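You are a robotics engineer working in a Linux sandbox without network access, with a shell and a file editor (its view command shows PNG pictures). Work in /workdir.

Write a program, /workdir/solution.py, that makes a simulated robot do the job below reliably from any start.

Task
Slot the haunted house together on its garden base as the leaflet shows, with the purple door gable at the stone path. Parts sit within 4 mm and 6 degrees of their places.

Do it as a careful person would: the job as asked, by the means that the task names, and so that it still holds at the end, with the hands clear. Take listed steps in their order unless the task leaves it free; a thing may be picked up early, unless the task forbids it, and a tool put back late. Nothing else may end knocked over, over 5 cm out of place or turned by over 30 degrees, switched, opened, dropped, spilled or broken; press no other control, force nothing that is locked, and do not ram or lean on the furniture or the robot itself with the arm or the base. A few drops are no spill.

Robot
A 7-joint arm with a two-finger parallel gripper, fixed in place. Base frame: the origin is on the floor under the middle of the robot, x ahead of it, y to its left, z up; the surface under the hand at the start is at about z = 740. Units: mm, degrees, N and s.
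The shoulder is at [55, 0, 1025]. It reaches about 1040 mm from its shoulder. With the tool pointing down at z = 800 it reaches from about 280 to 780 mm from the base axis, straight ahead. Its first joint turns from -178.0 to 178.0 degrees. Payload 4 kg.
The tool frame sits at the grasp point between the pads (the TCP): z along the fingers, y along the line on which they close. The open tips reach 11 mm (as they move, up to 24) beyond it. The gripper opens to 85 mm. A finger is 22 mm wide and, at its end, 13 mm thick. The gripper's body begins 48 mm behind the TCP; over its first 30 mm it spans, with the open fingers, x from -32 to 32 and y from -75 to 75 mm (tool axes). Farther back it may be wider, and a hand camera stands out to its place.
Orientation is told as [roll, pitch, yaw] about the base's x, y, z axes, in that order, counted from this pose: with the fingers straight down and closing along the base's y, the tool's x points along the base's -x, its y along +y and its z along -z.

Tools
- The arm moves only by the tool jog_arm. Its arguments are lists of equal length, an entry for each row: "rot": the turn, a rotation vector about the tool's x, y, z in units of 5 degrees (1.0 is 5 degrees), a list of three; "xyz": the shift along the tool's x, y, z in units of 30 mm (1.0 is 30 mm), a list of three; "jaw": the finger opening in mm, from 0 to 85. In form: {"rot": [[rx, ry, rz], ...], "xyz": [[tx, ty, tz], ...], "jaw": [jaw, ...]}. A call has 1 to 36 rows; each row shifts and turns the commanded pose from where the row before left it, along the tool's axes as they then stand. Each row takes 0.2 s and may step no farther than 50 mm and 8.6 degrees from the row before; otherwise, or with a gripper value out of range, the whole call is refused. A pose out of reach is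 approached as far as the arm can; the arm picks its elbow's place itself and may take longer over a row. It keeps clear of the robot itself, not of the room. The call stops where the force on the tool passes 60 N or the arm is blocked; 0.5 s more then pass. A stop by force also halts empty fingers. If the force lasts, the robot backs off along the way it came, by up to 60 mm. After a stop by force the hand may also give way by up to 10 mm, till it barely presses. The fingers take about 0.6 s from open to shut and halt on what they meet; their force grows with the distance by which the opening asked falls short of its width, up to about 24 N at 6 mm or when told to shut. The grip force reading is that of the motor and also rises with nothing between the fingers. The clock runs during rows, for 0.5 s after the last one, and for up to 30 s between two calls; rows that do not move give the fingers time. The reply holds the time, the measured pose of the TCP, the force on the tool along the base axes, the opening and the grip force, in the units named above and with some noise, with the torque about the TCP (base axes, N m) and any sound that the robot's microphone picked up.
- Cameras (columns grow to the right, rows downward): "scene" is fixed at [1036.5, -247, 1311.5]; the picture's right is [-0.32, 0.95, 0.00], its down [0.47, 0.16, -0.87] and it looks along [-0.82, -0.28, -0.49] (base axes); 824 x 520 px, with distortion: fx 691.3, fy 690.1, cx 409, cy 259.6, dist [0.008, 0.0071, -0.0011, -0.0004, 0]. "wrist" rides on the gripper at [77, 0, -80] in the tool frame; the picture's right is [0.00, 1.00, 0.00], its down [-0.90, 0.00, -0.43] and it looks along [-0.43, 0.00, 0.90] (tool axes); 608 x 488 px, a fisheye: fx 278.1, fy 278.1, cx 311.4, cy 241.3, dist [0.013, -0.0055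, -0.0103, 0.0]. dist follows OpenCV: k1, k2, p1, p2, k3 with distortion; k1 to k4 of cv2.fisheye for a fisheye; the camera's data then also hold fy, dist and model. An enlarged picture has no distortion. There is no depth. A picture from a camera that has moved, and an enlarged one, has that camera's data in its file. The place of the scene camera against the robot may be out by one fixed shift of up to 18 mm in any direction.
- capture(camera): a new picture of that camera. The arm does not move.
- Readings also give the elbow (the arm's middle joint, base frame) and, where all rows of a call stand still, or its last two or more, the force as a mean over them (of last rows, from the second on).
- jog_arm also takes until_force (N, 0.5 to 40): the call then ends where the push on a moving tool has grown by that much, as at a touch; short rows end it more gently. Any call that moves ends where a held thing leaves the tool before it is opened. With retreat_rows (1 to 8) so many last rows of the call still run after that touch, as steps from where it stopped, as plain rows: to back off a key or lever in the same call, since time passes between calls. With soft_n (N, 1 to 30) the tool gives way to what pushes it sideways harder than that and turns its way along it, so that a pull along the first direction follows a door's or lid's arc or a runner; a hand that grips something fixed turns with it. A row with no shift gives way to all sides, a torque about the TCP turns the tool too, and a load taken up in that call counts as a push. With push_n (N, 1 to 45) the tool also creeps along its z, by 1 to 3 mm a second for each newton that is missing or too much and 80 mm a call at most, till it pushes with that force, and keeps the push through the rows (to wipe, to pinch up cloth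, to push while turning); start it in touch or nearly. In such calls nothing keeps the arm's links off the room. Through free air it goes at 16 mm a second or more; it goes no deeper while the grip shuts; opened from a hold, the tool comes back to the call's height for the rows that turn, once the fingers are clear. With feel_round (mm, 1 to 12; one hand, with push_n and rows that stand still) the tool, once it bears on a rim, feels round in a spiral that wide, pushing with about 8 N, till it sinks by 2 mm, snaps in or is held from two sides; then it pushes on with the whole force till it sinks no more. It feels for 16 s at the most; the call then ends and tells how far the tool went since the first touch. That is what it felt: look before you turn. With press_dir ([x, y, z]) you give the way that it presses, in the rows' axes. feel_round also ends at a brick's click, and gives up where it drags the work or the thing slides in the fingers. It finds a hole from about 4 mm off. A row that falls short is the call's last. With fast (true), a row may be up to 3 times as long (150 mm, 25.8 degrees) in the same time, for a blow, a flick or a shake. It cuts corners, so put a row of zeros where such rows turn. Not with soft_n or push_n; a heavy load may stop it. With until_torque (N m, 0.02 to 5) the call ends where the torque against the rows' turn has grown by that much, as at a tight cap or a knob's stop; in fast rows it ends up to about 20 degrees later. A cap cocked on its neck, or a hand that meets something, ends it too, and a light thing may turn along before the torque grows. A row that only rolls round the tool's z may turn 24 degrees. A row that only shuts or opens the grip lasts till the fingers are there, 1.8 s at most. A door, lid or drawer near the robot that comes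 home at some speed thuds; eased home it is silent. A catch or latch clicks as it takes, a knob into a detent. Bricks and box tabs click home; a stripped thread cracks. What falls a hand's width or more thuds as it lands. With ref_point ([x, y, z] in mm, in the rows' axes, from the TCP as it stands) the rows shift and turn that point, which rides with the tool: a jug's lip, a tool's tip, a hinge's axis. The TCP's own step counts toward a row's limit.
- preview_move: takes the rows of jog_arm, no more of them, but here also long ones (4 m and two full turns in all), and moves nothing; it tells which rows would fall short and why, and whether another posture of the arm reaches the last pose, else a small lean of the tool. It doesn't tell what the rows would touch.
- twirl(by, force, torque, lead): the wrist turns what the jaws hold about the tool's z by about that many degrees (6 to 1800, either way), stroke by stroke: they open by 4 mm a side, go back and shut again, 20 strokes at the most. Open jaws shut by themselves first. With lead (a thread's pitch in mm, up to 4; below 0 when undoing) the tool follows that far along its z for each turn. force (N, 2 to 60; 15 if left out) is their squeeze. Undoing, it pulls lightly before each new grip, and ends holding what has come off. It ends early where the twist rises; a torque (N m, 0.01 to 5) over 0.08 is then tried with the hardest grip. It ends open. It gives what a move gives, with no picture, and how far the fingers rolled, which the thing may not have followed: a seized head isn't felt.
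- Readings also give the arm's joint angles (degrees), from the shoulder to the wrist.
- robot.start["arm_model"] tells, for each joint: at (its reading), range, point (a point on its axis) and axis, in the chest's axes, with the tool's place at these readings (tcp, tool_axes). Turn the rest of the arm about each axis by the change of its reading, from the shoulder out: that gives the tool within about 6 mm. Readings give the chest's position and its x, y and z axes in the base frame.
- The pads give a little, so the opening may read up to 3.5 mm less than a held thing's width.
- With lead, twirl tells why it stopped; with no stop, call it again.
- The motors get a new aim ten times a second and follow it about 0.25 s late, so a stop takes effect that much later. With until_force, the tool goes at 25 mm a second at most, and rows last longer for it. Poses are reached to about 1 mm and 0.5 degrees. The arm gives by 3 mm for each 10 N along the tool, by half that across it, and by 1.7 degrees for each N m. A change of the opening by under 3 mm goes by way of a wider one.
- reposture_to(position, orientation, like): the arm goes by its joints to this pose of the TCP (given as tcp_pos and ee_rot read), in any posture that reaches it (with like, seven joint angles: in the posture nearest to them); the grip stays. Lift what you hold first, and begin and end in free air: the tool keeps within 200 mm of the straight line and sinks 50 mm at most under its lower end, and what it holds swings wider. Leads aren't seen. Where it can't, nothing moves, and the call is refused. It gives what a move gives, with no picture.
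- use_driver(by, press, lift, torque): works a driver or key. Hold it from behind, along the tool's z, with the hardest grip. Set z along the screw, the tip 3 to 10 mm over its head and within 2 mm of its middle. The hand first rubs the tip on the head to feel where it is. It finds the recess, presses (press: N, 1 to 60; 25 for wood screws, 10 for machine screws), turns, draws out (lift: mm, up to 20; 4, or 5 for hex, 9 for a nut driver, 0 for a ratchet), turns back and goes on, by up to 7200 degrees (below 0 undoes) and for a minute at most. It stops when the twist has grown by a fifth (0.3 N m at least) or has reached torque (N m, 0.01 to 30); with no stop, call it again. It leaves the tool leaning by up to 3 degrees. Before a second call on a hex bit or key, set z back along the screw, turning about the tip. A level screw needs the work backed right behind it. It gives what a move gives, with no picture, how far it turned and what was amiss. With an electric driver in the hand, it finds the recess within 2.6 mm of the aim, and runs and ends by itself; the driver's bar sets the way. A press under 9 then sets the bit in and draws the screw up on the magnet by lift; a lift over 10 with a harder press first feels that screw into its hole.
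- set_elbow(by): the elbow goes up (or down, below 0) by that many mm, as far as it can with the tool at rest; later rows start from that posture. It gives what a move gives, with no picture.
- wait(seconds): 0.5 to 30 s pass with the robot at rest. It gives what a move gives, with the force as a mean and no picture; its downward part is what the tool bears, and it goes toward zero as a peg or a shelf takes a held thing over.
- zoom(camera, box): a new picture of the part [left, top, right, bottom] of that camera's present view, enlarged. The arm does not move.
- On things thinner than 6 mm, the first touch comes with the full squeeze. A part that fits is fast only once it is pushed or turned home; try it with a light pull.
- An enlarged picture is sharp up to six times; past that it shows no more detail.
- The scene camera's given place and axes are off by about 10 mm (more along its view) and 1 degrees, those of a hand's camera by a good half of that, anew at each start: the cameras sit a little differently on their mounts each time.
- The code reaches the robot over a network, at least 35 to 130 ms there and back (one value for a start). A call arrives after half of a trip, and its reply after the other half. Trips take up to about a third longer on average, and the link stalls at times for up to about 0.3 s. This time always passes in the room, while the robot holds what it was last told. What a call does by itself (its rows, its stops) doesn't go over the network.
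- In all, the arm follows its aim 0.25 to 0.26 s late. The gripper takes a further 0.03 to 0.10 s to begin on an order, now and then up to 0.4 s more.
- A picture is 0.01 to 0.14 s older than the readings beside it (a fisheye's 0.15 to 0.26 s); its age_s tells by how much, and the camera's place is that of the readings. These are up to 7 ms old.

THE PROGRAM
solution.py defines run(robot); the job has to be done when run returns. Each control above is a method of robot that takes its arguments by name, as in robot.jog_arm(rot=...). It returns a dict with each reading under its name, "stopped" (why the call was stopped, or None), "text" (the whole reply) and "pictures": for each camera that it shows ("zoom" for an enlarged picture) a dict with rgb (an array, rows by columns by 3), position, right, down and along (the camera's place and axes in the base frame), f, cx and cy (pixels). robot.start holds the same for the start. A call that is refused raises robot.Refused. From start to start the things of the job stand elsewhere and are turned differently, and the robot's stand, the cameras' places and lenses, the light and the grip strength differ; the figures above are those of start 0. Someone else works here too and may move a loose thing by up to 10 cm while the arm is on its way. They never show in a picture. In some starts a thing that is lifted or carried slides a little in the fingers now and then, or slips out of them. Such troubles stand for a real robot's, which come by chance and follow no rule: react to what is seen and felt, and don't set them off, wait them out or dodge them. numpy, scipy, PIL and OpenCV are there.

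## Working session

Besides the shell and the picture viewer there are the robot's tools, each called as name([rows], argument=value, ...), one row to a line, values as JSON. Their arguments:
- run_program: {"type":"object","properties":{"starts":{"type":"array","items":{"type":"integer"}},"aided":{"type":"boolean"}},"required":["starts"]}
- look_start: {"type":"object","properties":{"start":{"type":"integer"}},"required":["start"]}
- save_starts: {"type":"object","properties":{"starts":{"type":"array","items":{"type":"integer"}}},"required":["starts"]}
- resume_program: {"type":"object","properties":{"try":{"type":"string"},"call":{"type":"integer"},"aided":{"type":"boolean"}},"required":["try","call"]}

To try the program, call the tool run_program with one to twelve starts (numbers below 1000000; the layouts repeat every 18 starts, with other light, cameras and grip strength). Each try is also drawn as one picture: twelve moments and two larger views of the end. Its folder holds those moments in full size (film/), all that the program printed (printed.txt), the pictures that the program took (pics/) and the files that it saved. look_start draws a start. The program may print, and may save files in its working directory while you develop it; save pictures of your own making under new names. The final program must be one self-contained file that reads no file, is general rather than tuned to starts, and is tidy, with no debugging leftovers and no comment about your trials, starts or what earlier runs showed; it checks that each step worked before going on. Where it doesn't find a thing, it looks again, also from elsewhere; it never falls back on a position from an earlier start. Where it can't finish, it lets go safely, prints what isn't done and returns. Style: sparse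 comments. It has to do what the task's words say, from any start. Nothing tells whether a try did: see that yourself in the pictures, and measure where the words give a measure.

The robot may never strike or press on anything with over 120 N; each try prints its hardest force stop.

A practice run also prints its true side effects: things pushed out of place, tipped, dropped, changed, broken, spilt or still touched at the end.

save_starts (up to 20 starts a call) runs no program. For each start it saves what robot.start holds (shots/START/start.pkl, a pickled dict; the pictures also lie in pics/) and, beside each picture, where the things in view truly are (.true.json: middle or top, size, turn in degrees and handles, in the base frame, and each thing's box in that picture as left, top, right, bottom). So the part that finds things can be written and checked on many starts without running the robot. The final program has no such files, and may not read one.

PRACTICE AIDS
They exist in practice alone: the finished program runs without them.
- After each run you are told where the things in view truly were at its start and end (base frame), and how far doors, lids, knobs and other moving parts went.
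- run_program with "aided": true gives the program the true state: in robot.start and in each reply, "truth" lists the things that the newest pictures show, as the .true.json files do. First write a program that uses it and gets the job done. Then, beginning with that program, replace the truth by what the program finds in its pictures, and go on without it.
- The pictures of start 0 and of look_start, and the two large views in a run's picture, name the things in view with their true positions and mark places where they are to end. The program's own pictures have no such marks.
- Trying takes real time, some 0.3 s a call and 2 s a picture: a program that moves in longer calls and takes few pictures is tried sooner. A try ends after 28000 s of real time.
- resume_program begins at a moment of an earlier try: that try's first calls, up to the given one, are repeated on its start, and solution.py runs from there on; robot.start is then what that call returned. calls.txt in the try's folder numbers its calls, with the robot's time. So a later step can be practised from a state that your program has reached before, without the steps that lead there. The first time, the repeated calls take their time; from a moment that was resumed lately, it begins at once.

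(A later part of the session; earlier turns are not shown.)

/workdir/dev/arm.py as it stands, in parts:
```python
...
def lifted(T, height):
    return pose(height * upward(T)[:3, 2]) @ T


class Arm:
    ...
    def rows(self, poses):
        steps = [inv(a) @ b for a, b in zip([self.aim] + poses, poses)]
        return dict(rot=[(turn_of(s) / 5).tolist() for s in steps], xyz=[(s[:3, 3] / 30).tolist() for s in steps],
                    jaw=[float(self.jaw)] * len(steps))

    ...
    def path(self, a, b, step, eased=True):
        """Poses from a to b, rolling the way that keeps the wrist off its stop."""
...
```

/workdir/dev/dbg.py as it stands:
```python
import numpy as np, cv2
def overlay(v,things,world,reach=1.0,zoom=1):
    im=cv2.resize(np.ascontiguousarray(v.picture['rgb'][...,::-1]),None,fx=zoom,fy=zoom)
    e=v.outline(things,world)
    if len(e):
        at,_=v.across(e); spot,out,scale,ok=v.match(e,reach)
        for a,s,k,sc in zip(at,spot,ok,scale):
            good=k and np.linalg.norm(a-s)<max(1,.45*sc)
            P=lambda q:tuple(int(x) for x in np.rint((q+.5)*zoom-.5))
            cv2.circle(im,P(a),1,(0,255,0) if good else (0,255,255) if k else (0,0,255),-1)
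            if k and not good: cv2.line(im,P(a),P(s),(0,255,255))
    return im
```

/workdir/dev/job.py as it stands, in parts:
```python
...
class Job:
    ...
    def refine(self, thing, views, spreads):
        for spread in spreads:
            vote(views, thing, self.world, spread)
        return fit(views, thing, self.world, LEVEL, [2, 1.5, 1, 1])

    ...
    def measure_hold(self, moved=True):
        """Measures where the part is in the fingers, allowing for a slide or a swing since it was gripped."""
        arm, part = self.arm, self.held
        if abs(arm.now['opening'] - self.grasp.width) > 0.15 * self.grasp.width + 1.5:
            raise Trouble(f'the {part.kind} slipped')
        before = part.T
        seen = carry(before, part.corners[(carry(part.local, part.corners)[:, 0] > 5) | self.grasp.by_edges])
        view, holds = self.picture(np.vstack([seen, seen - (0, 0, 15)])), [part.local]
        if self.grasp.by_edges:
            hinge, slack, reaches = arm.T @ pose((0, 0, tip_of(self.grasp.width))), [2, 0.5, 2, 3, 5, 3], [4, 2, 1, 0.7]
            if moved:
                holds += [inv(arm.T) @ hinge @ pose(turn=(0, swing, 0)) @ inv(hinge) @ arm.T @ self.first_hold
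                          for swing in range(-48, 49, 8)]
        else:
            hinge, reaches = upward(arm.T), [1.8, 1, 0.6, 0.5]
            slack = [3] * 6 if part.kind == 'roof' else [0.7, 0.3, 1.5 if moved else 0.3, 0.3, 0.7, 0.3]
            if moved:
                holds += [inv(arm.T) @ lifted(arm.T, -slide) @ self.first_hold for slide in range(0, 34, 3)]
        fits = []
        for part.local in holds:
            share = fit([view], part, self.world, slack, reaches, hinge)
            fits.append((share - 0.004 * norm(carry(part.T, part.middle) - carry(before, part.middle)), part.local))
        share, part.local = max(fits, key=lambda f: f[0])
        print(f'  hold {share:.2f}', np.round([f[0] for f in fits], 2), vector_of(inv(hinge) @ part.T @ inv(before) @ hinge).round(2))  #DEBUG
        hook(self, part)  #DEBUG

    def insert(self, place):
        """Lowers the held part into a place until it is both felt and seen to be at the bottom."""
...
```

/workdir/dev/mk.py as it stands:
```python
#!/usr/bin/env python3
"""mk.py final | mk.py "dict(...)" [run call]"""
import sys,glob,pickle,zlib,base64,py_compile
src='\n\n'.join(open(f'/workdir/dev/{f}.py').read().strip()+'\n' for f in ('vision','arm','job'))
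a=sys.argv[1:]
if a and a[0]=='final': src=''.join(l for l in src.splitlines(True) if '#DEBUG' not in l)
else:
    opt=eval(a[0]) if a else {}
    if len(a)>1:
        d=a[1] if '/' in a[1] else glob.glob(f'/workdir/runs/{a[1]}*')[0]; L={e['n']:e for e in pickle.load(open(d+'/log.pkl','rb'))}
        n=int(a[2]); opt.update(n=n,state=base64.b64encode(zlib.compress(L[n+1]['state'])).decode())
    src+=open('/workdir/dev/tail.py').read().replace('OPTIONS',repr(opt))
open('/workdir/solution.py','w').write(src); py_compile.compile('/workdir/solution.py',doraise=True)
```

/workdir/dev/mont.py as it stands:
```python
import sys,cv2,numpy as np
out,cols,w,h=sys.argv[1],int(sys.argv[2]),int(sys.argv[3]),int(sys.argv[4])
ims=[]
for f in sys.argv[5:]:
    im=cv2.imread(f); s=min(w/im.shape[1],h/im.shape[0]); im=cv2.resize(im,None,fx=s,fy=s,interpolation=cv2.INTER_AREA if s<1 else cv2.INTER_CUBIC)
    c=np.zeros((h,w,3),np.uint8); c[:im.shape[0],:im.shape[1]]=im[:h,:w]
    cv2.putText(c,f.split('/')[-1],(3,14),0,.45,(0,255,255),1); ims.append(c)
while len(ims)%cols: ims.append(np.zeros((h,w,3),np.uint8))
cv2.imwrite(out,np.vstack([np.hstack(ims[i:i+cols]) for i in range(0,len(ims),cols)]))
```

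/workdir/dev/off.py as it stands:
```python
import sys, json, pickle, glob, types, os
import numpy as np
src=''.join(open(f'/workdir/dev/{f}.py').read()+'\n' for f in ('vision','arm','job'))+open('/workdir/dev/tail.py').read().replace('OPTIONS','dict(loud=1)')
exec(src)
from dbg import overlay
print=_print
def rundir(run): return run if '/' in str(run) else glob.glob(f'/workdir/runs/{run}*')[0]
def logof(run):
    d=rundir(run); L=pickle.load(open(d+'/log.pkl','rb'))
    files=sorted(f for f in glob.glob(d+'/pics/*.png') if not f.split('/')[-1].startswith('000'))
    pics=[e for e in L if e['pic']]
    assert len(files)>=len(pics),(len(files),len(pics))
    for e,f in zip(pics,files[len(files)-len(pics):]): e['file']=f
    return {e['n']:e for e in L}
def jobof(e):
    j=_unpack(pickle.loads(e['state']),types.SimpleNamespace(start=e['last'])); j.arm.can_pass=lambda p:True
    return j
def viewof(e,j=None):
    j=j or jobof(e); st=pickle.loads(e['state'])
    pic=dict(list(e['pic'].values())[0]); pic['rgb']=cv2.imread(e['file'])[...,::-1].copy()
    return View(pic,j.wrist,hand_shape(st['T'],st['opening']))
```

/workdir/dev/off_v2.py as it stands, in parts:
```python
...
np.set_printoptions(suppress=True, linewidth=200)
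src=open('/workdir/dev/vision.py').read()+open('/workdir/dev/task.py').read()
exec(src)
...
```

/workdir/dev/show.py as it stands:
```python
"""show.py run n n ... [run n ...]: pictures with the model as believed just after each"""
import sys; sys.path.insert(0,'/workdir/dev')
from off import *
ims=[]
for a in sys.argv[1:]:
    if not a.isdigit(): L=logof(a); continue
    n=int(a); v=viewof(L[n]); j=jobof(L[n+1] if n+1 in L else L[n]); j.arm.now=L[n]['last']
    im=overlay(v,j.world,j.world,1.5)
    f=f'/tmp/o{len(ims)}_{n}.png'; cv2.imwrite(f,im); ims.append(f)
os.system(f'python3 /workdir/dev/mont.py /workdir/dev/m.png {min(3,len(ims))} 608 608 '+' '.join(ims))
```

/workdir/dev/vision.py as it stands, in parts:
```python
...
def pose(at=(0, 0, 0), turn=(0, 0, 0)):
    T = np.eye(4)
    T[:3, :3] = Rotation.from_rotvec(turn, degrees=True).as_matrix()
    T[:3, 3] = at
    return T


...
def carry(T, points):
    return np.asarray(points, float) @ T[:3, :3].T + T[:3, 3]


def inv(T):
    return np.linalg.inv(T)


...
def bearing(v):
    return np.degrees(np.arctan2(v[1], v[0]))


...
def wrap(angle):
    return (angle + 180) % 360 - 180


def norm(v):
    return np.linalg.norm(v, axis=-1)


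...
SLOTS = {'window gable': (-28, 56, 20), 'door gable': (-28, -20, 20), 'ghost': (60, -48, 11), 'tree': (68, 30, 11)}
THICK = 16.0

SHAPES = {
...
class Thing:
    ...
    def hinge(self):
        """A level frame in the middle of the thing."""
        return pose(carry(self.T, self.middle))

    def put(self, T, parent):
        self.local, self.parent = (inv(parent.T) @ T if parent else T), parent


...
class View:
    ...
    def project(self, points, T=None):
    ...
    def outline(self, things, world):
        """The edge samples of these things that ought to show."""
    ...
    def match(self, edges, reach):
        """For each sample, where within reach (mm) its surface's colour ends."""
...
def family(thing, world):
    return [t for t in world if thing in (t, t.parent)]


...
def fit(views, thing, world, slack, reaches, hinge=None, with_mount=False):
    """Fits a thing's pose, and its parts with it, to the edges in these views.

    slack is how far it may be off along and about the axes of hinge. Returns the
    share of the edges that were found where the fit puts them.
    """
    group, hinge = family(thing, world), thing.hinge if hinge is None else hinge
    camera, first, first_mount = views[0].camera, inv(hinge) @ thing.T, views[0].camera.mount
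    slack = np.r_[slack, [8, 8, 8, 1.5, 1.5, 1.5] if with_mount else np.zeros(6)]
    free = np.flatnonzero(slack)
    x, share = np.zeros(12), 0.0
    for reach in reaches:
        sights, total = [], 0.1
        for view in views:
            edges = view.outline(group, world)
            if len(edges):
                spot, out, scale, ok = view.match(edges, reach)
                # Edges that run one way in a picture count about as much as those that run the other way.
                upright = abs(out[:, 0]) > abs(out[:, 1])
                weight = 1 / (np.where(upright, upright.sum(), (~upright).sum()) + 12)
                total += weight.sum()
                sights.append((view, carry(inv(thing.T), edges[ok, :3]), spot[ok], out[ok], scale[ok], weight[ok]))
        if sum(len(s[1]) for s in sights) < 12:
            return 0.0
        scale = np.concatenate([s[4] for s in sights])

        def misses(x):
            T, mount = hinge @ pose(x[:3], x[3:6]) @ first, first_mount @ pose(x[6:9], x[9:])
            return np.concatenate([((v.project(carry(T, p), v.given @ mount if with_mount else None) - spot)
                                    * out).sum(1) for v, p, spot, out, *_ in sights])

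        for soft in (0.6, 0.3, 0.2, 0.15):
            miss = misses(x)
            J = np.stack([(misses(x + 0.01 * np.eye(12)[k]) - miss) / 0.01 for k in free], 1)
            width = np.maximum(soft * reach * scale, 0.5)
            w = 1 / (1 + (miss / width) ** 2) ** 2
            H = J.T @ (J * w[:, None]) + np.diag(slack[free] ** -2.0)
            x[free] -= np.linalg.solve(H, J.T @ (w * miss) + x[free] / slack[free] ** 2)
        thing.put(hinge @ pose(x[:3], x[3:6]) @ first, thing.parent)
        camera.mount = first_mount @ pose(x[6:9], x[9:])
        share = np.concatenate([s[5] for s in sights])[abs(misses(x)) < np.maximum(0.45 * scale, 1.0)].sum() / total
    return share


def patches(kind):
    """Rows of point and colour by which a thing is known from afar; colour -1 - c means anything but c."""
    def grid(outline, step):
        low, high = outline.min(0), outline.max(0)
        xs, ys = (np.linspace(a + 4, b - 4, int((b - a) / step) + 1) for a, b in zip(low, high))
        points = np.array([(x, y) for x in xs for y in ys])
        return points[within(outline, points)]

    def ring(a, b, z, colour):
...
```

View /workdir/dev/m.png

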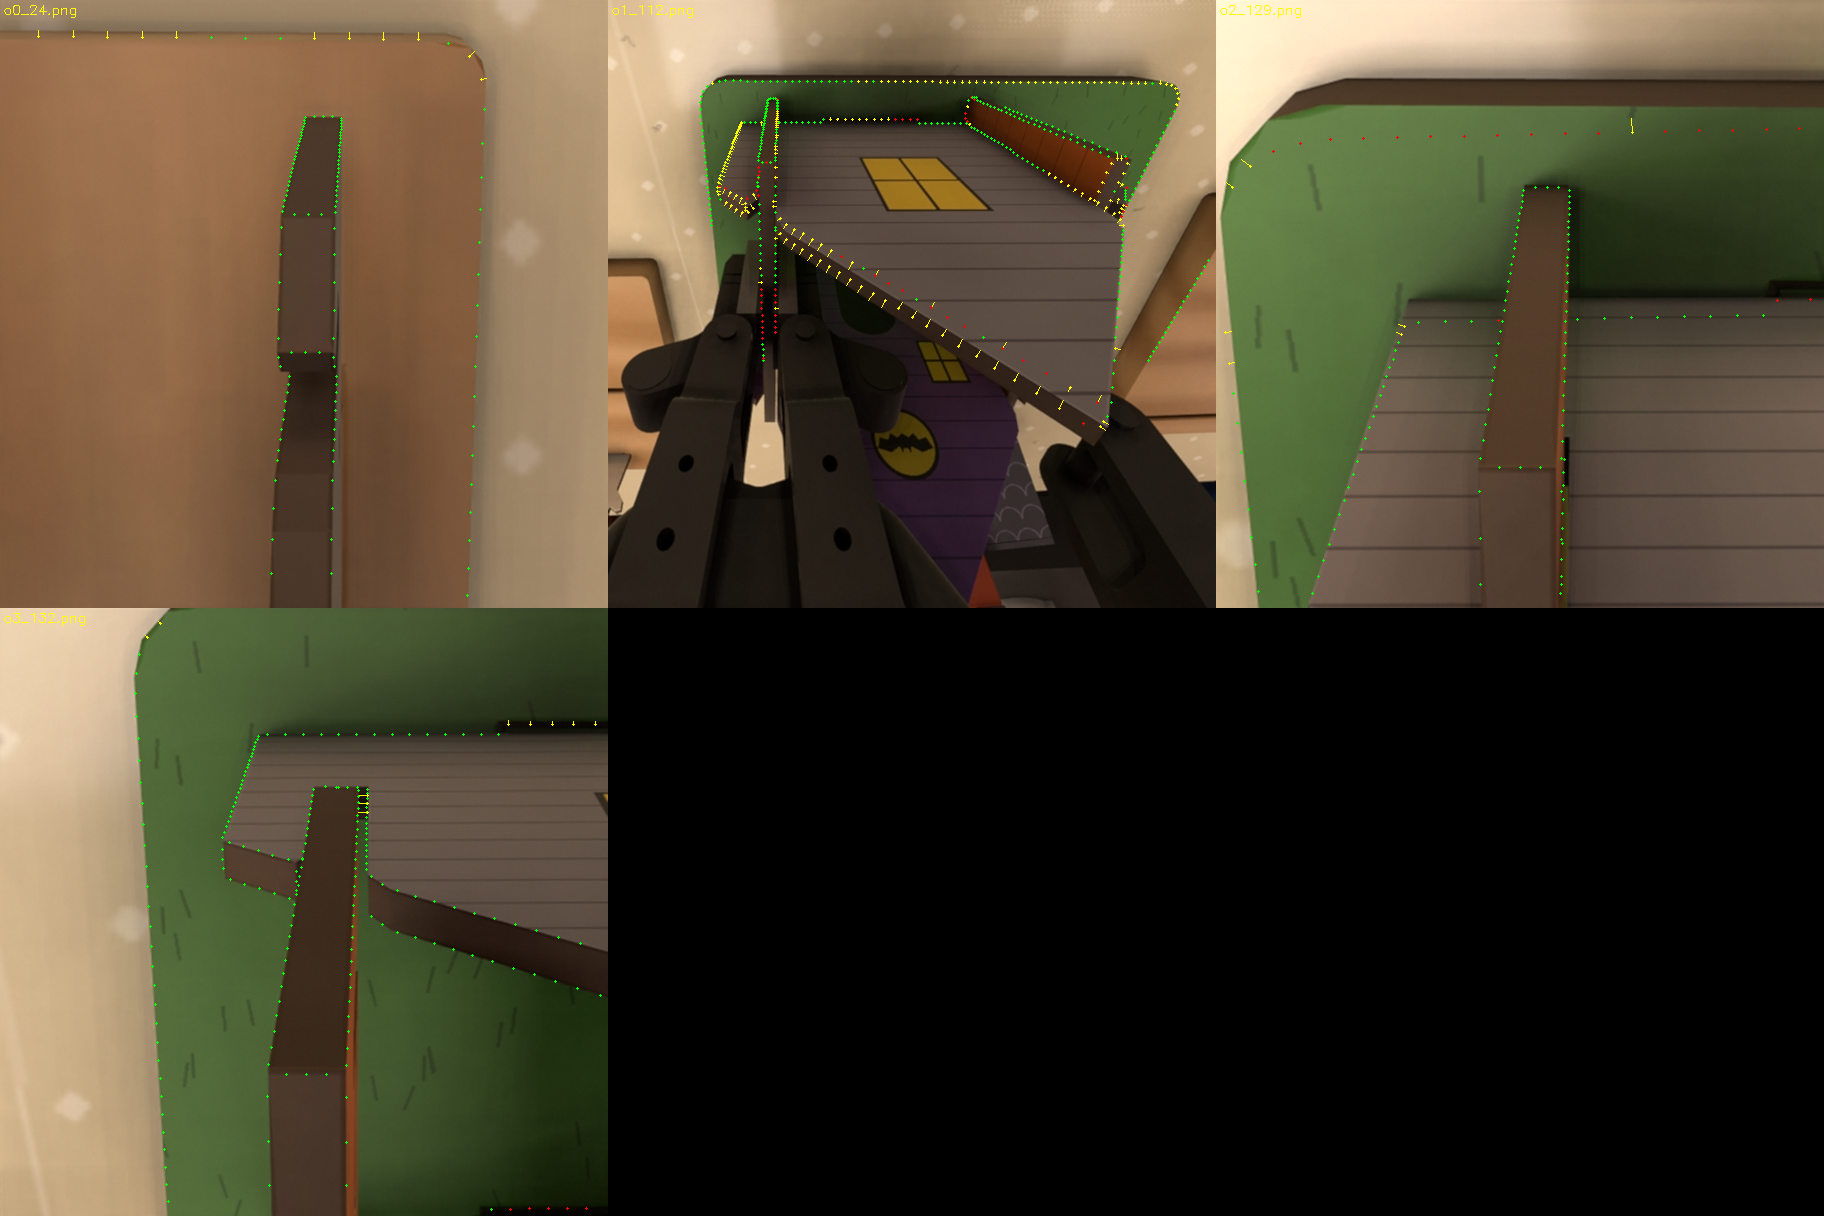

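```bash
cd /workdir; cat dev/slip.py; python3 dev/slip.py runs/012_start{0,2,4,9,10} 2>&1 | head -80; ls runs
```

```text
import pickle,sys,numpy as np
from scipy.spatial.transform import Rotation as R
np.set_printoptions(suppress=True,linewidth=200)
def trace(d,only=False):
    L=pickle.load(open(d+'/log.pkl','rb')); prev=None
    for e in L:
        r=e['last']
        if e['name']!='jog_arm' or not e['truth']: continue
        if e['kw']['jaw'][-1]>0: prev=None; continue
        M=R.from_euler('xyz',r['ee_rot'],degrees=True).as_matrix()@np.diag([-1,1,-1])
        ts=[t for t in e['truth'] if t['name'] in('window gable','door gable','house side','bare tree','ghost','house roof')]
        if not ts: continue
        t=min(ts,key=lambda t:np.linalg.norm(np.array(t['centre'])-r['tcp_pos']))
        rel=(np.array(t['centre'])-r['tcp_pos'])@M
        if np.linalg.norm(rel)>120 or r['opening']<1: rel=rel*np.nan
        ch=prev is not None and np.linalg.norm(rel-prev)>2.2
        if not only or ch: print(d[5:],e['n'],r['t'],t['name'],rel.round(1),'tilt',t['tilt'],'z',r['tcp_pos'][2],'open',r['opening'],r['gripper_force'],r['contact_force'],len(e['kw']['jaw']),'uf' if 'until_force' in e['kw'] else '', '<<< %s'%(rel-prev).round(1) if ch else '', (r['stopped'] or '')[:40])
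        prev=rel
if __name__=='__main__':
    only=sys.argv[1]=='-c'
    for d in sys.argv[1+only:]: trace(d,only)
Traceback (most recent call last):
  File "/workdir/dev/slip.py", line 21, in <module>
    for d in sys.argv[1+only:]: trace(d,only)
                                ~~~~~^^^^^^^^
  File "/workdir/dev/slip.py", line 5, in trace
    L=pickle.load(open(d+'/log.pkl','rb')); prev=None
                  ~~~~^^^^^^^^^^^^^^^^^^^
FileNotFoundError: [Errno 2] No such file or directory: 'runs/012_start0/log.pkl'
002_start1
003_start1
004_start7
005_start7
006_start7
007_start7
008_start7
009_start7
010_start16
011_start0
011_start10
011_start15
011_start9
012_start1
012_start11
012_start12
012_start13
012_start14
012_start2
012_start3
012_start4
012_start5
012_start6
012_start8
012_start9
013_start7
014_start13
014_start7
```

```bash
cd /workdir; python3 dev/slip.py -c runs/011_start{0,9,10} runs/012_start{2,4,9,12} 2>&1 | cut -c1-200| head -80
```

```text
011_start0 19 38.0 window gable [-1.6 -0.  62.7] tilt 0 z 873.7 open 4.3 20.5 [0.6, -0.4, -0.1] 5 uf <<< [-1.8 -0.3 18. ] 
011_start0 20 42.4 window gable [-1.8  0.3 68.3] tilt 1 z 1002.3 open 4.3 20.0 [-0.8, 0.5, -0.4] 19  <<< [-0.1  0.3  5.6] 
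011_start10 139 223.9 house side [ 1.3  0.1 36.3] tilt 1 z 959.3 open 3.9 32.1 [-0.3, -0.8, 0.5] 36  <<< [ 0.8 -0.4  5.4] 
011_start10 172 277.3 house roof [ 1.6 -0.3 52.2] tilt 0 z 988.2 open 19.5 35.9 [-0.6, 0.7, -0.6] 22  <<< [ 0.7 -0.5  5.8] 
011_start10 234 378.2 bare tree [-7.7  0.7 43.1] tilt 0 z 839.7 open 4.3 33.0 [-2.0, 1.1, 3.0] 32 uf <<< [-3.6  0.7 21.9] 
011_start10 240 384.6 bare tree [-7.3  0.1 29.6] tilt 1 z 826.4 open 4.3 32.0 [-0.3, 2.7, 3.4] 4  <<< [  3.5  -0.7 -10.1] stopped in row 4: the arm was blocked; t
012_start2 123 160.1 door gable [-0.   0.  50.6] tilt 3 z 879.5 open 3.7 20.4 [-0.5, 0.3, 0.2] 5  <<< [1.3 0.1 6.1] 
012_start2 128 164.6 door gable [ 4.4 -0.3 61.6] tilt 1 z 872.0 open 3.7 20.3 [0.8, -0.5, 0.4] 14 uf <<< [ 4.9 -0.1 11.8] stopped in row 6: the force on the tool 
012_start2 175 239.9 house side [ 0.2  0.3 34.6] tilt 0 z 957.6 open 3.9 19.9 [0.3, 0.2, -0.8] 25  <<< [0.4 0.5 3.4] 
012_start2 204 281.6 house roof [ 0.9 -0.1 51.8] tilt 0 z 987.8 open 19.7 24.3 [-1.0, -0.4, -1.1] 21  <<< [ 0.1 -0.5  5.2] 
012_start4 120 191.8 house side [-0.8  0.1 34.1] tilt 0 z 959.1 open 4.0 24.4 [-0.7, -0.8, -0.2] 23  <<< [-0.7  0.3  2.4] 
012_start4 176 277.1 ghost [ 1.2  0.2 25.6] tilt 0 z 979.6 open 4.1 23.9 [-0.7, -0.4, 0.5] 21  <<< [ 0.9 -0.1  2.7] 
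012_start9 132 213.1 house roof [-0.  -0.3 48.9] tilt 1 z 988.9 open 19.8 27.6 [-0.3, 0.7, -1.0] 28  <<< [0.1 0.1 2.9] 
012_start9 160 251.1 ghost [-3.9 -0.  24.8] tilt 1 z 980.1 open 4.3 24.3 [0.7, 0.7, -0.5] 22  <<< [-0.7 -0.1  3.1] 
012_start12 48 76.5 door gable [-29.7  -0.3  46.6] tilt 0 z 873.3 open 3.8 37.4 [0.6, 0.5, -0.8] 5 uf <<< [-5.6 -0.4  8.8] 
012_start12 49 80.7 door gable [-30.8  -0.1  50.6] tilt 2 z 1004.2 open 3.8 38.0 [-0.4, -0.7, -0.7] 18  <<< [-1.1  0.2  3.9] 
```

```bash
cd /workdir; python3 - <<'E'
import re
s=open('dev/vision.py').read()
old=s[s.index("    group, hinge = family(thing, world), thing.hinge if hinge is None else hinge"):s.index("def patches(kind):")]
new='''    group, hinge = family(thing, world), thing.hinge if hinge is None else hinge
    camera, first, first_mount = views[0].camera, inv(hinge) @ thing.T, views[0].camera.mount
    slack = np.r_[slack, [8, 8, 8, 1.5, 1.5, 1.5] if with_mount else np.zeros(6)]
    free, own = np.flatnonzero(slack), np.concatenate([prism.edges[:, 12] for prism in thing.prisms])
    x, share = np.zeros(12), 0.0
    for reach in reaches:
        sights, notes, total = [], [], 0.1
        for view in views:
            edges = view.outline(group, world)
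            if len(edges):
                spot, out, scale, ok = view.match(edges, reach)
                # Edges that run one way in a picture count about as much as those that run the other way.
                upright = abs(out[:, 0]) > abs(out[:, 1])
                weight = 1 / (np.where(upright, upright.sum(), (~upright).sum()) + 12)
                total += weight.sum()
                sights.append((view, carry(inv(thing.T), edges[ok, :3]), spot[ok], out[ok]))
                notes += list(np.c_[scale, weight, np.where(np.isin(edges[:, 12], own), 0.1, PLAY)][ok])
        if len(notes) < 12:
            return 0.0
        scale, weight, play = np.transpose(notes)

        def misses(x):
            T, mount = hinge @ pose(x[:3], x[3:6]) @ first, first_mount @ pose(x[6:9], x[9:])
            return np.concatenate([((v.project(carry(T, p), v.given @ mount if with_mount else None) - spot)
                                    * out).sum(1) for v, p, spot, out in sights])

        for soft in (0.6, 0.3, 0.2, 0.15):
            miss = misses(x)
            J = np.stack([(misses(x + 0.01 * np.eye(12)[k]) - miss) / 0.01 for k in free], 1)
            width = np.maximum(np.maximum(soft * reach, play) * scale, 0.5)
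            w = 30 * weight / (0.5 + (play * scale) ** 2) / (1 + (miss / width) ** 2) ** 2
            H = J.T @ (J * w[:, None]) + np.diag(slack[free] ** -2.0)
            x[free] -= np.linalg.solve(H, J.T @ (w * miss) + x[free] / slack[free] ** 2)
        thing.put(hinge @ pose(x[:3], x[3:6]) @ first, thing.parent)
        camera.mount = first_mount @ pose(x[6:9], x[9:])
        share = weight[abs(misses(x)) < np.maximum(np.maximum(0.45, play) * scale, 1.0)].sum() / total
    return share


'''
s=s.replace(old,new).replace("THICK = 16.0\n","THICK, PLAY = 16.0, 0.8\n")
open('dev/vision.py','w').write(s)
s=open('dev/job.py').read()
s=s.replace("""            slack = [3] * 6 if part.kind == 'roof' else [0.7, 0.3, 1.5 if moved else 0.3, 0.3, 0.7, 0.3]
            if moved:
                holds += [inv(arm.T) @ lifted(arm.T, -slide) @ self.first_hold for slide in range(0, 34, 3)]
""","""            slack = [3] * 6 if part.kind == 'roof' else [0.3, 0.3, 3, 0.3, 0.3, 0.3] if moved else [1, 0.3, 0.2, 0.3, 0.3, 0.3]
            if moved:
                holds = [inv(arm.T) @ lifted(arm.T, -slide) @ self.first_hold for slide in range(0, 34, 3)]
""")
open('dev/job.py','w').write(s)
E
cat > dev/ev.py <<'E'
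"""ev.py what run...: replays relocate / hold / check pictures offline"""
import sys,re; sys.path.insert(0,'/workdir/dev')
from off import *
import off
what=sys.argv[1]
def truth_of(e,name,at):
    ts=[t for t in e['truth'] if t['name']==name]
    return min(ts,key=lambda t:norm(at-t['centre'])) if ts else None
NAME=dict(base='garden base',rack='slotted block',tree='bare tree',side='house side',roof='house roof')
off.print=lambda *a:None
for run in sys.argv[2:]:
    L=logof(run); rows=[]; first={}
    for line in open(rundir(run)+'/dbg.txt'):
        m=re.match(r'\[(\d+) \d+s\] +(relocate|hold|check) (\S+)',line)
        if not m or m[2]!=what: continue
        n=int(m[1]); e=L[n]; j=jobof(e); v=viewof(e,j); j.picture=lambda p=None:v
        if what=='relocate':
            c=[t for t in j.world if t.kind==m[3] and t.parent is None]
            eye=v.T; t=min(c,key=lambda t:norm(v.project(t.hinge[:3,3])-v.size/2))
            share=j.refine(t,[v],(5,)); mid=t.hinge[:3,3]-j.arm.offset
            tr=truth_of(e,NAME.get(t.kind,t.kind),mid)
            d=(mid-tr['centre']) if tr else np.zeros(3); dy=wrap(2*(bearing(t.T[:,0])-tr['turn']))/2 if tr and 'turn' in tr else 0
            rows.append((n,share,*d[:2],dy))
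            if share<0.62 or norm(d[:2])>1.8 or abs(dy)>1.1: print(run,n,t.kind,f'{share:.2f}',d[:2].round(1),round(dy,1),'was',line.split(m[3])[1][:6])
        if what=='hold':
            p=j.held; moved='] [' in line and len(line.split('[')[2].split())>1
            if moved and 'h' in first: j.first_hold=first['h']; p.local=first['l']
            j.measure_hold(moved)
            if not moved: first['h']=p.local
            first['l']=p.local
            mid=p.hinge[:3,3]-j.arm.offset; tr=truth_of(e,NAME.get(p.kind,p.kind),mid); d=(mid-tr['centre'])@p.T[:3,:3]
            rows.append((n,0,*d))
            if norm(d)>1.6: print(run,n,p.kind,moved,d.round(1))
    r=np.array(rows); print(run,len(r),'mean',r[:,1:].mean(0).round(2),'sd',r[:,1:].std(0).round(2))
E
python3 - <<'E'
import pickle
L=pickle.load(open('/workdir/runs/014_start7/log.pkl','rb')); print(L[17]['truth'][:2])
E
(time python3 dev/ev.py hold 014_start13 014_start7) > /tmp/a 2>&1 & (time python3 dev/ev.py relocate 014_start13 014_start7) > /tmp/b 2>&1; wait; cat /tmp/a /tmp/b
```

```text
[{'name': 'garden base', 'centre': [315.0, -518.0, 748.0], 'size': [200.0, 150.0, 16.0], 'yaw': -5.0, 'tilt': 0, 'foot_top_z': [740.0, 756.0]}, {'name': 'door gable', 'centre': [541.0, -521.0, 811.0], 'size': [110.0, 4.0, 134.0], 'yaw': 178.0, 'tilt': 0, 'foot_top_z': [744.0, 878.0]}]
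014_start13 29 window gable True [ 0.5  0.1 -1.6]
014_start13 47 door gable True [ 0.8  0.4 -1.6]
014_start13 389 side True [-1.  -0.4 -1.7]
014_start13 403 side True [-0.6 -0.6 -1.6]
014_start13 444 roof True [-1.5 -0.4 -0.5]
014_start13 84 mean [ 0.   -0.34 -0.14 -0.12] sd [0.   0.55 0.32 0.66]
014_start7 61 door gable True [-0.1 -0.1 -2.2]
014_start7 34 mean [ 0.   -0.01 -0.03 -0.47] sd [0.   0.32 0.29 0.56]

real	1m54.711s
user	1m53.511s
sys	0m0.359s
014_start13 499 base 0.78 [-2.  -1.5] 0 was  0.77 
014_start13 110 mean [ 0.83 -0.22  0.27  0.  ] sd [0.06 0.37 0.44 0.  ]
014_start7 187 base 0.57 [-0.1 -0.8] 0 was  0.58 
014_start7 48 mean [ 0.86  0.03 -0.11  0.  ] sd [0.09 0.36 0.37 0.  ]

real	0m53.996s
user	0m53.231s
sys	0m0.559s
```

```bash
cd /workdir; sed -i "s/tr\['turn'\]/tr['yaw']/; s/'turn' in tr/'yaw' in tr/" dev/ev.py; python3 dev/show.py 014_start7 165 187 61 014_start13 499 389 444
```

```text
(no output)
```

View /workdir/dev/m.png

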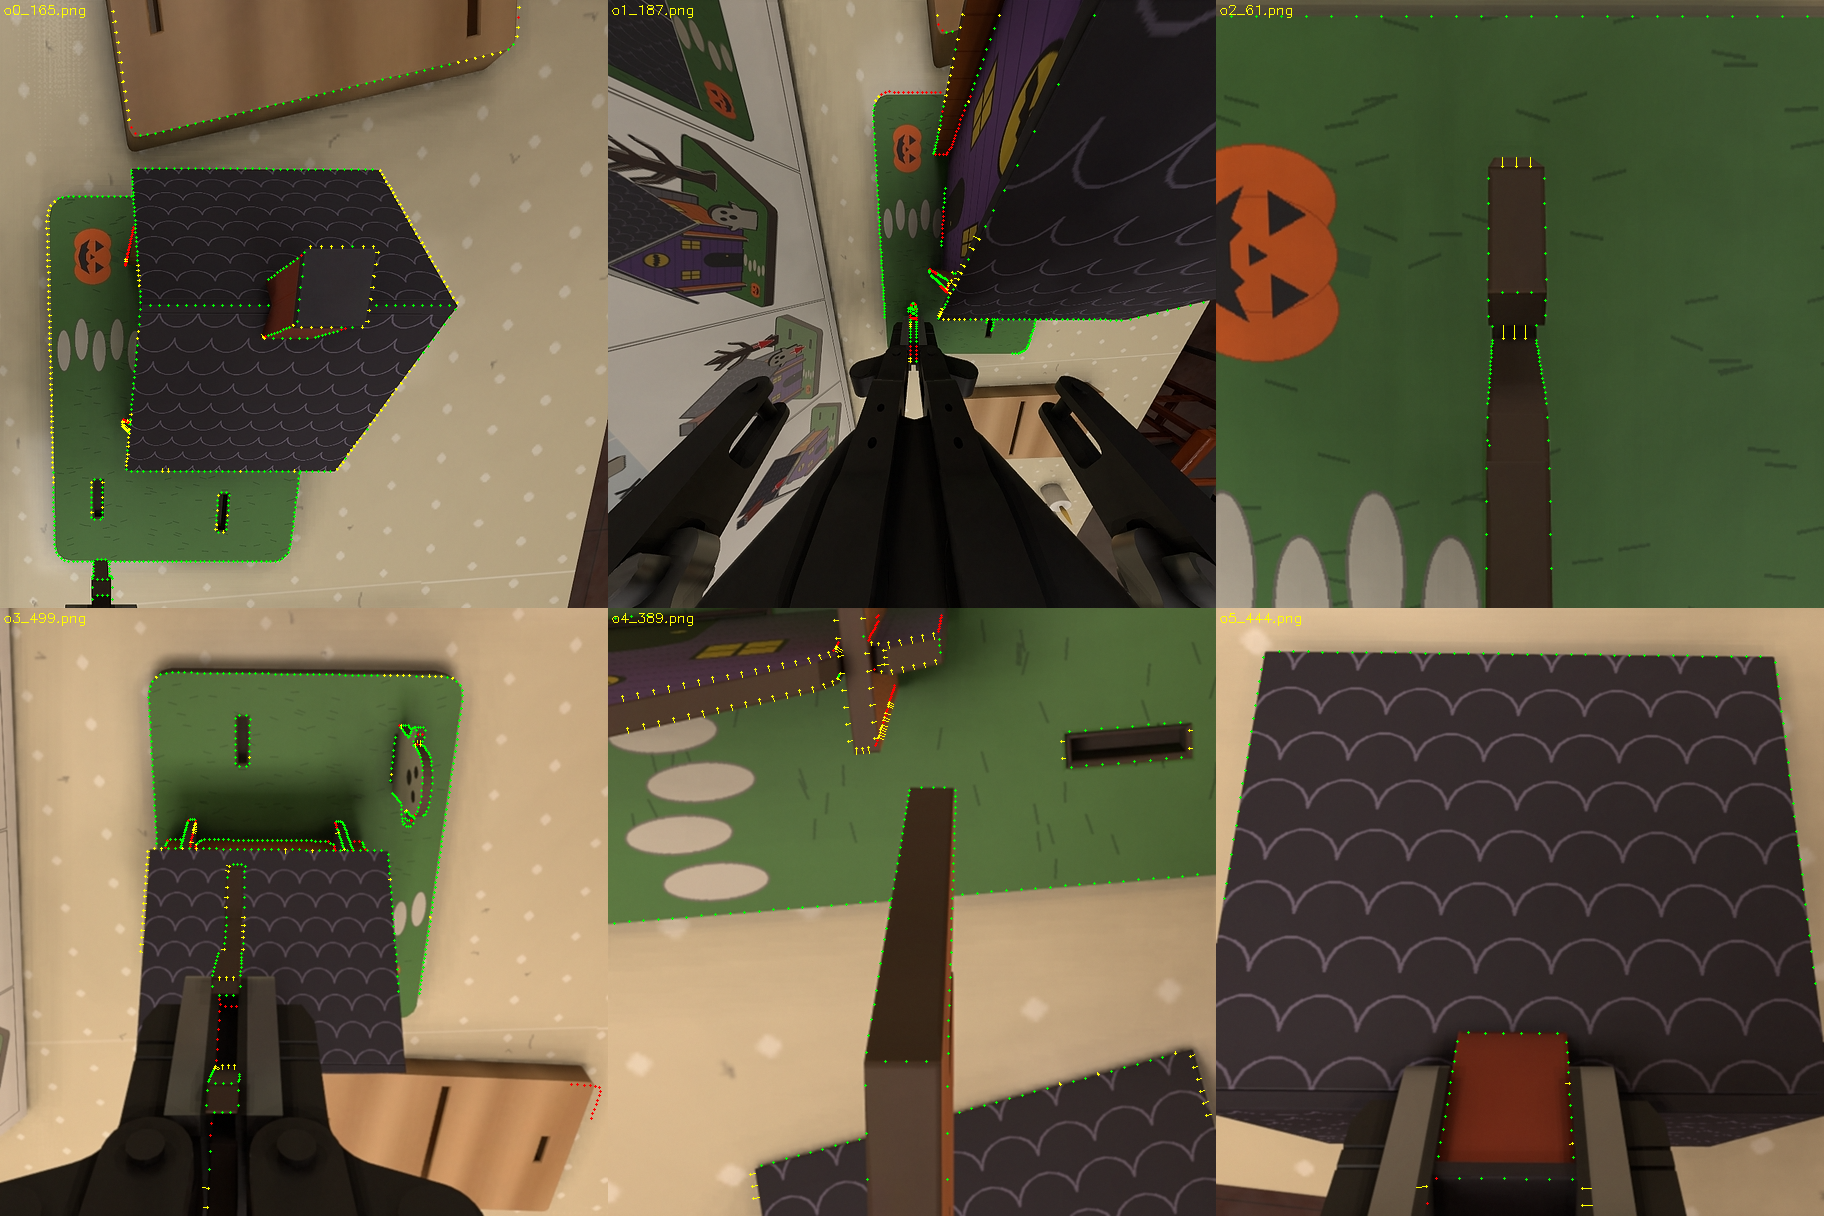

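```bash
cd /workdir; python3 dev/mk.py "dict()"
```

```text
(no output)
```

run_program(starts=[0,2,4,10,12,15,16,17], aided=true)

```text
start 0: the program ran to its end; ended at 464 s after 308 calls; force stops 0; side effects: none; picture: runs/015_start0/film.png
truly, at the start (base frame, mm): garden base middle [325.0, -487.0, 748.0], turned 175.0 degrees; door gable middle [584.0, -518.0, 811.0], turned -150.0 degrees; window gable middle [102.0, -631.0, 811.0], turned 170.0 degrees; bare tree middle [115.0, -558.0, 796.0], turned 170.0 degrees; ghost middle [509.0, -389.0, 778.0], turned -150.0 degrees; house side middle [547.0, -454.0, 779.0], turned -150.0 degrees; house side middle [128.0, -484.0, 779.0], turned 170.0 degrees; house roof middle [334.0, -332.0, 789.0], turned 178.0 degrees; slotted block middle [115.0, -558.0, 748.0], turned 170.0 degrees; short leg middle [-204.0, -581.0, 775.0], turned 0.0 degrees; short leg middle [-204.0, -627.0, 775.0], turned 0.0 degrees; long leg middle [-196.0, -673.0, 777.0], turned 0.0 degrees; leg block middle [-200.0, -650.0, 751.0], turned 180.0 degrees; long leg middle [-196.0, -719.0, 777.0], turned 0.0 degrees
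truly, at the end (base frame, mm): garden base middle [321.0, -486.0, 748.0], turned 175.0 degrees; door gable middle [351.0, -468.0, 811.0], turned 175.0 degrees; window gable middle [344.0, -544.0, 811.0], turned 175.0 degrees; bare tree middle [251.0, -509.0, 796.0], turned 175.0 degrees; ghost middle [266.0, -432.0, 778.0], turned 174.0 degrees; house side middle [389.0, -510.0, 791.0], turned 84.0 degrees; house side middle [306.0, -502.0, 791.0], turned 85.0 degrees; house roof middle [348.0, -507.0, 860.0], turned 175.0 degrees; slotted block middle [115.0, -557.0, 748.0], turned 170.0 degrees; slotted block middle [547.0, -454.0, 748.0], turned -150.0 degrees
[308 464s] The house is together.
real 818 cpu 81

start 2: the program ran to its end; ended at 649 s after 373 calls; force stops 0; side effects: none; picture: runs/015_start2/film.png
truly, at the start (base frame, mm): garden base middle [276.0, -571.0, 748.0], turned 5.0 degrees; door gable middle [480.0, -515.0, 811.0], turned 166.0 degrees; window gable middle [64.0, -661.0, 811.0], turned -176.0 degrees; bare tree middle [59.0, -587.0, 796.0], turned -176.0 degrees; ghost middle [515.0, -369.0, 778.0], turned 166.0 degrees; house side middle [498.0, -442.0, 779.0], turned 166.0 degrees; house side middle [53.0, -512.0, 779.0], turned -176.0 degrees; house roof middle [220.0, -356.0, 789.0], turned 117.0 degrees; slotted block middle [59.0, -587.0, 748.0], turned -176.0 degrees
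truly, at the end (base frame, mm): garden base middle [263.0, -585.0, 748.0], turned 7.0 degrees; door gable middle [237.0, -608.0, 811.0], turned 7.0 degrees; window gable middle [228.0, -533.0, 811.0], turned 7.0 degrees; bare tree middle [327.0, -548.0, 796.0], turned 7.0 degrees; ghost middle [328.0, -626.0, 778.0], turned 7.0 degrees; house side middle [191.0, -576.0, 791.0], turned 96.0 degrees; house side middle [275.0, -566.0, 791.0], turned -84.0 degrees; house roof middle [233.0, -570.0, 860.0], turned -174.0 degrees; slotted block middle [58.0, -586.0, 748.0], turned -176.0 degrees; slotted block middle [498.0, -442.0, 748.0], turned 167.0 degrees; leaflet middle [250.0, -833.0, 873.0], turned -179.0 degrees
[29 62s] Setback: the arm was stopped in row 1: the held thing left the tool; the commanded pose is now the measured one
[87 166s] Setback: the grip missed the window gable
[90 173s] Setback: the arm was at the limit of its reach
[92 175s] Setback: the arm was at the limit of its reach
[117 220s] Setback: the arm was stopped in row 5: the held thing left the tool; the commanded pose is now the measured one
[144 269s] Setback: the arm was stopped in row 7: the held thing left the tool; the commanded pose is now the measured one
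[201 364s] Setback: the door gable slid in the fingers
[373 649s] The house is together.
real 949 cpu 105

start 4: the program ran to its end; ended at 390 s after 235 calls; force stops 0; side effects: none; picture: runs/015_start4/film.png
truly, at the start (base frame, mm): garden base middle [219.0, -609.0, 748.0], turned -172.0 degrees; door gable middle [441.0, -598.0, 811.0], turned -172.0 degrees; window gable middle [14.0, -714.0, 811.0], turned 177.0 degrees; bare tree middle [18.0, -639.0, 796.0], turned 177.0 degrees; ghost middle [421.0, -449.0, 778.0], turned -172.0 degrees; house side middle [431.0, -523.0, 779.0], turned -172.0 degrees; house side middle [22.0, -565.0, 779.0], turned 177.0 degrees; house roof middle [237.0, -435.0, 789.0], turned 18.0 degrees; slotted block middle [431.0, -523.0, 748.0], turned -172.0 degrees; slotted block middle [18.0, -639.0, 748.0], turned 177.0 degrees; tea light middle [635.0, -450.0, 759.0], turned 0.0 degrees
truly, at the end (base frame, mm): garden base middle [220.0, -609.0, 748.0], turned -172.0 degrees; door gable middle [246.0, -586.0, 811.0], turned -173.0 degrees; window gable middle [255.0, -661.0, 811.0], turned -173.0 degrees; bare tree middle [156.0, -648.0, 796.0], turned -173.0 degrees; ghost middle [154.0, -570.0, 778.0], turned -172.0 degrees; house side middle [209.0, -629.0, 791.0], turned 97.0 degrees; house side middle [292.0, -618.0, 791.0], turned 97.0 degrees; house roof middle [250.0, -623.0, 860.0], turned 7.0 degrees; slotted block middle [18.0, -631.0, 748.0], turned 176.0 degrees; slotted block middle [431.0, -524.0, 748.0], turned -172.0 degrees
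[175 289s] Setback: the ghost slid in the fingers
[235 390s] The house is together.
real 625 cpu 60

start 10: the program ran to its end; ended at 224 s after 114 calls; force stops 0; side effects: none; picture: runs/015_start10/film.png
truly, at the start (base frame, mm): garden base middle [189.0, -659.0, 748.0], turned -91.0 degrees; door gable middle [375.0, -615.0, 811.0], turned 151.0 degrees; window gable middle [20.0, -620.0, 811.0], turned -177.0 degrees; bare tree middle [16.0, -545.0, 796.0], turned -177.0 degrees; ghost middle [447.0, -484.0, 778.0], turned 151.0 degrees; house side middle [411.0, -550.0, 779.0], turned 151.0 degrees; house side middle [12.0, -470.0, 779.0], turned -177.0 degrees; house roof middle [209.0, -436.0, 789.0], turned 11.0 degrees; slotted block middle [411.0, -550.0, 748.0], turned 151.0 degrees
truly, at the end (base frame, mm): garden base middle [201.0, -677.0, 748.0], turned -92.0 degrees; door gable middle [375.0, -615.0, 811.0], turned 151.0 degrees; window gable middle [282.0, -701.0, 756.0], turned 169.0 degrees; bare tree middle [16.0, -543.0, 796.0], turned -177.0 degrees; ghost middle [447.0, -484.0, 778.0], turned 151.0 degrees; house side middle [411.0, -550.0, 779.0], turned 151.0 degrees; house side middle [12.0, -470.0, 779.0], turned -177.0 degrees; house roof middle [209.0, -436.0, 789.0], turned 11.0 degrees; slotted block middle [16.0, -545.0, 748.0], turned -177.0 degrees; slotted block middle [411.0, -550.0, 748.0], turned 151.0 degrees; leaflet middle [228.0, -922.0, 873.0], turned -167.0 degrees
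[26 59s] Setback: the arm was stopped in row 24: the held thing left the tool; the commanded pose is now the measured one
[48 96s] Setback: the arm was stopped in row 4: the held thing left the tool; the commanded pose is now the measured one
[72 141s] Setback: the grip missed the window gable
[100 196s] Setback: the arm was stopped in row 18: the held thing left the tool; the commanded pose is now the measured one
[112 219s] Setback: there is no room for the hand at the window gable
[112 219s] Setback: there is no room for the hand at the window gable
[112 219s] Setback: there is no room for the hand at the window gable
[112 219s] Setback: there is no room for the hand at the window gable
[112 219s] Setback: there is no room for the hand at the window gable
[114 224s] Not in place: window gable, door gable, side, side, roof, ghost, tree
real 299 cpu 46

start 12: the program ran to its end; ended at 855 s after 185 calls; force stops 0; side effects: none; picture: runs/015_start12/film.png
truly, at the start (base frame, mm): garden base middle [314.0, -562.0, 748.0], turned -178.0 degrees; door gable middle [564.0, -568.0, 811.0], turned -160.0 degrees; window gable middle [116.0, -576.0, 811.0], turned 175.0 degrees; bare tree middle [123.0, -501.0, 796.0], turned 175.0 degrees; ghost middle [514.0, -427.0, 778.0], turned -160.0 degrees; house side middle [539.0, -498.0, 779.0], turned -160.0 degrees; house side middle [129.0, -427.0, 779.0], turned 175.0 degrees; house roof middle [286.0, -397.0, 789.0], turned -170.0 degrees; slotted block middle [539.0, -498.0, 748.0], turned -160.0 degrees; tea light middle [735.0, -400.0, 759.0], turned 0.0 degrees
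truly, at the end (base frame, mm): garden base middle [314.0, -562.0, 748.0], turned -178.0 degrees; door gable middle [564.0, -568.0, 811.0], turned -160.0 degrees; window gable middle [119.0, -535.0, 805.0], turned 175.0 degrees; bare tree middle [123.0, -499.0, 796.0], turned 175.0 degrees; ghost middle [514.0, -427.0, 778.0], turned -160.0 degrees; house side middle [539.0, -498.0, 779.0], turned -160.0 degrees; house side middle [129.0, -427.0, 779.0], turned 175.0 degrees; house roof middle [286.0, -397.0, 789.0], turned -170.0 degrees; slotted block middle [123.0, -502.0, 748.0], turned 175.0 degrees; slotted block middle [539.0, -498.0, 748.0], turned -160.0 degrees; leaflet middle [261.0, -811.0, 873.0], turned -177.0 degrees
[26 54s] Setback: the arm was stopped in row 11: the held thing left the tool; the commanded pose is now the measured one
[46 124s] Setback: the window gable was not found again
[65 232s] Setback: the window gable was not found again
[84 335s] Setback: the window gable was not found again
[107 438s] Setback: the window gable was not found again
[126 534s] Setback: the window gable was not found again
[145 632s] Setback: the window gable was not found again
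[164 726s] Setback: the window gable was not found again
[183 820s] Setback: the window gable was not found again
[185 854s] Not in place: window gable, door gable, side, side, roof, ghost, tree
real 1338 cpu 651

start 15: the program ran to its end; ended at 413 s after 242 calls; force stops 0; side effects: none; picture: runs/015_start15/film.png
truly, at the start (base frame, mm): garden base middle [262.0, -656.0, 748.0], turned -168.0 degrees; door gable middle [522.0, -638.0, 811.0], turned -161.0 degrees; window gable middle [50.0, -631.0, 811.0], turned 178.0 degrees; bare tree middle [53.0, -557.0, 796.0], turned 178.0 degrees; ghost middle [473.0, -496.0, 778.0], turned -161.0 degrees; house side middle [498.0, -567.0, 779.0], turned -161.0 degrees; house side middle [56.0, -482.0, 779.0], turned 178.0 degrees; house roof middle [242.0, -446.0, 789.0], turned -19.0 degrees; slotted block middle [53.0, -557.0, 748.0], turned 178.0 degrees
truly, at the end (base frame, mm): garden base middle [259.0, -629.0, 748.0], turned -168.0 degrees; door gable middle [282.0, -603.0, 811.0], turned -168.0 degrees; window gable middle [298.0, -677.0, 811.0], turned -168.0 degrees; bare tree middle [199.0, -672.0, 796.0], turned -168.0 degrees; ghost middle [190.0, -594.0, 778.0], turned -168.0 degrees; house side middle [249.0, -649.0, 791.0], turned 102.0 degrees; house side middle [331.0, -631.0, 791.0], turned 102.0 degrees; house roof middle [290.0, -641.0, 860.0], turned 12.0 degrees; slotted block middle [53.0, -557.0, 748.0], turned 178.0 degrees; slotted block middle [484.0, -539.0, 748.0], turned -164.0 degrees
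[242 413s] The house is together.
real 661 cpu 61

start 16: the program ran to its end; ended at 403 s after 242 calls; force stops 0; side effects: none; picture: runs/015_start16/film.png
truly, at the start (base frame, mm): garden base middle [266.0, -669.0, 748.0], turned -170.0 degrees; door gable middle [459.0, -625.0, 811.0], turned 159.0 degrees; window gable middle [52.0, -687.0, 811.0], turned 180.0 degrees; bare tree middle [52.0, -612.0, 796.0], turned 180.0 degrees; ghost middle [512.0, -484.0, 778.0], turned 159.0 degrees; house side middle [485.0, -555.0, 779.0], turned 159.0 degrees; house side middle [52.0, -537.0, 779.0], turned 180.0 degrees; house roof middle [296.0, -475.0, 789.0], turned -164.0 degrees; slotted block middle [52.0, -612.0, 748.0], turned 180.0 degrees; slotted block middle [485.0, -555.0, 748.0], turned 159.0 degrees
truly, at the end (base frame, mm): garden base middle [261.0, -633.0, 748.0], turned -169.0 degrees; door gable middle [285.0, -608.0, 811.0], turned -169.0 degrees; window gable middle [300.0, -683.0, 811.0], turned -169.0 degrees; bare tree middle [200.0, -676.0, 796.0], turned -169.0 degrees; ghost middle [192.0, -598.0, 778.0], turned -168.0 degrees; house side middle [333.0, -638.0, 791.0], turned 102.0 degrees; house side middle [251.0, -654.0, 791.0], turned -79.0 degrees; house roof middle [292.0, -646.0, 860.0], turned -169.0 degrees; slotted block middle [53.0, -611.0, 748.0], turned 180.0 degrees; slotted block middle [486.0, -554.0, 748.0], turned 159.0 degrees
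[242 403s] The house is together.
real 680 cpu 68

start 17: the program ran to its end; ended at 481 s after 290 calls; force stops 0; side effects: none; picture: runs/015_start17/film.png
truly, at the start (base frame, mm): garden base middle [204.0, -652.0, 748.0], turned 174.0 degrees; door gable middle [408.0, -631.0, 811.0], turned 161.0 degrees; window gable middle [19.0, -675.0, 811.0], turned -176.0 degrees; bare tree middle [14.0, -600.0, 796.0], turned -176.0 degrees; ghost middle [457.0, -490.0, 778.0], turned 161.0 degrees; house side middle [432.0, -560.0, 779.0], turned 161.0 degrees; house side middle [8.0, -525.0, 779.0], turned -176.0 degrees; house roof middle [243.0, -455.0, 789.0], turned -157.0 degrees; slotted block middle [14.0, -600.0, 748.0], turned -176.0 degrees; slotted block middle [432.0, -560.0, 748.0], turned 161.0 degrees
truly, at the end (base frame, mm): garden base middle [201.0, -641.0, 748.0], turned 171.0 degrees; door gable middle [231.0, -625.0, 811.0], turned 171.0 degrees; window gable middle [219.0, -700.0, 811.0], turned 171.0 degrees; bare tree middle [129.0, -660.0, 796.0], turned 171.0 degrees; ghost middle [149.0, -584.0, 778.0], turned -9.0 degrees; house side middle [184.0, -656.0, 791.0], turned 81.0 degrees; house side middle [267.0, -669.0, 791.0], turned -99.0 degrees; house roof middle [225.0, -662.0, 860.0], turned -9.0 degrees; slotted block middle [13.0, -598.0, 748.0], turned -176.0 degrees; slotted block middle [432.0, -561.0, 748.0], turned 161.0 degrees
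[174 293s] Setback: the ghost slid in the fingers
[201 339s] Setback: the arm was stopped in row 14: the held thing left the tool; the commanded pose is now the measured one
[255 422s] Setback: the tree slid in the fingers
[290 481s] The house is together.
real 756 cpu 68
```

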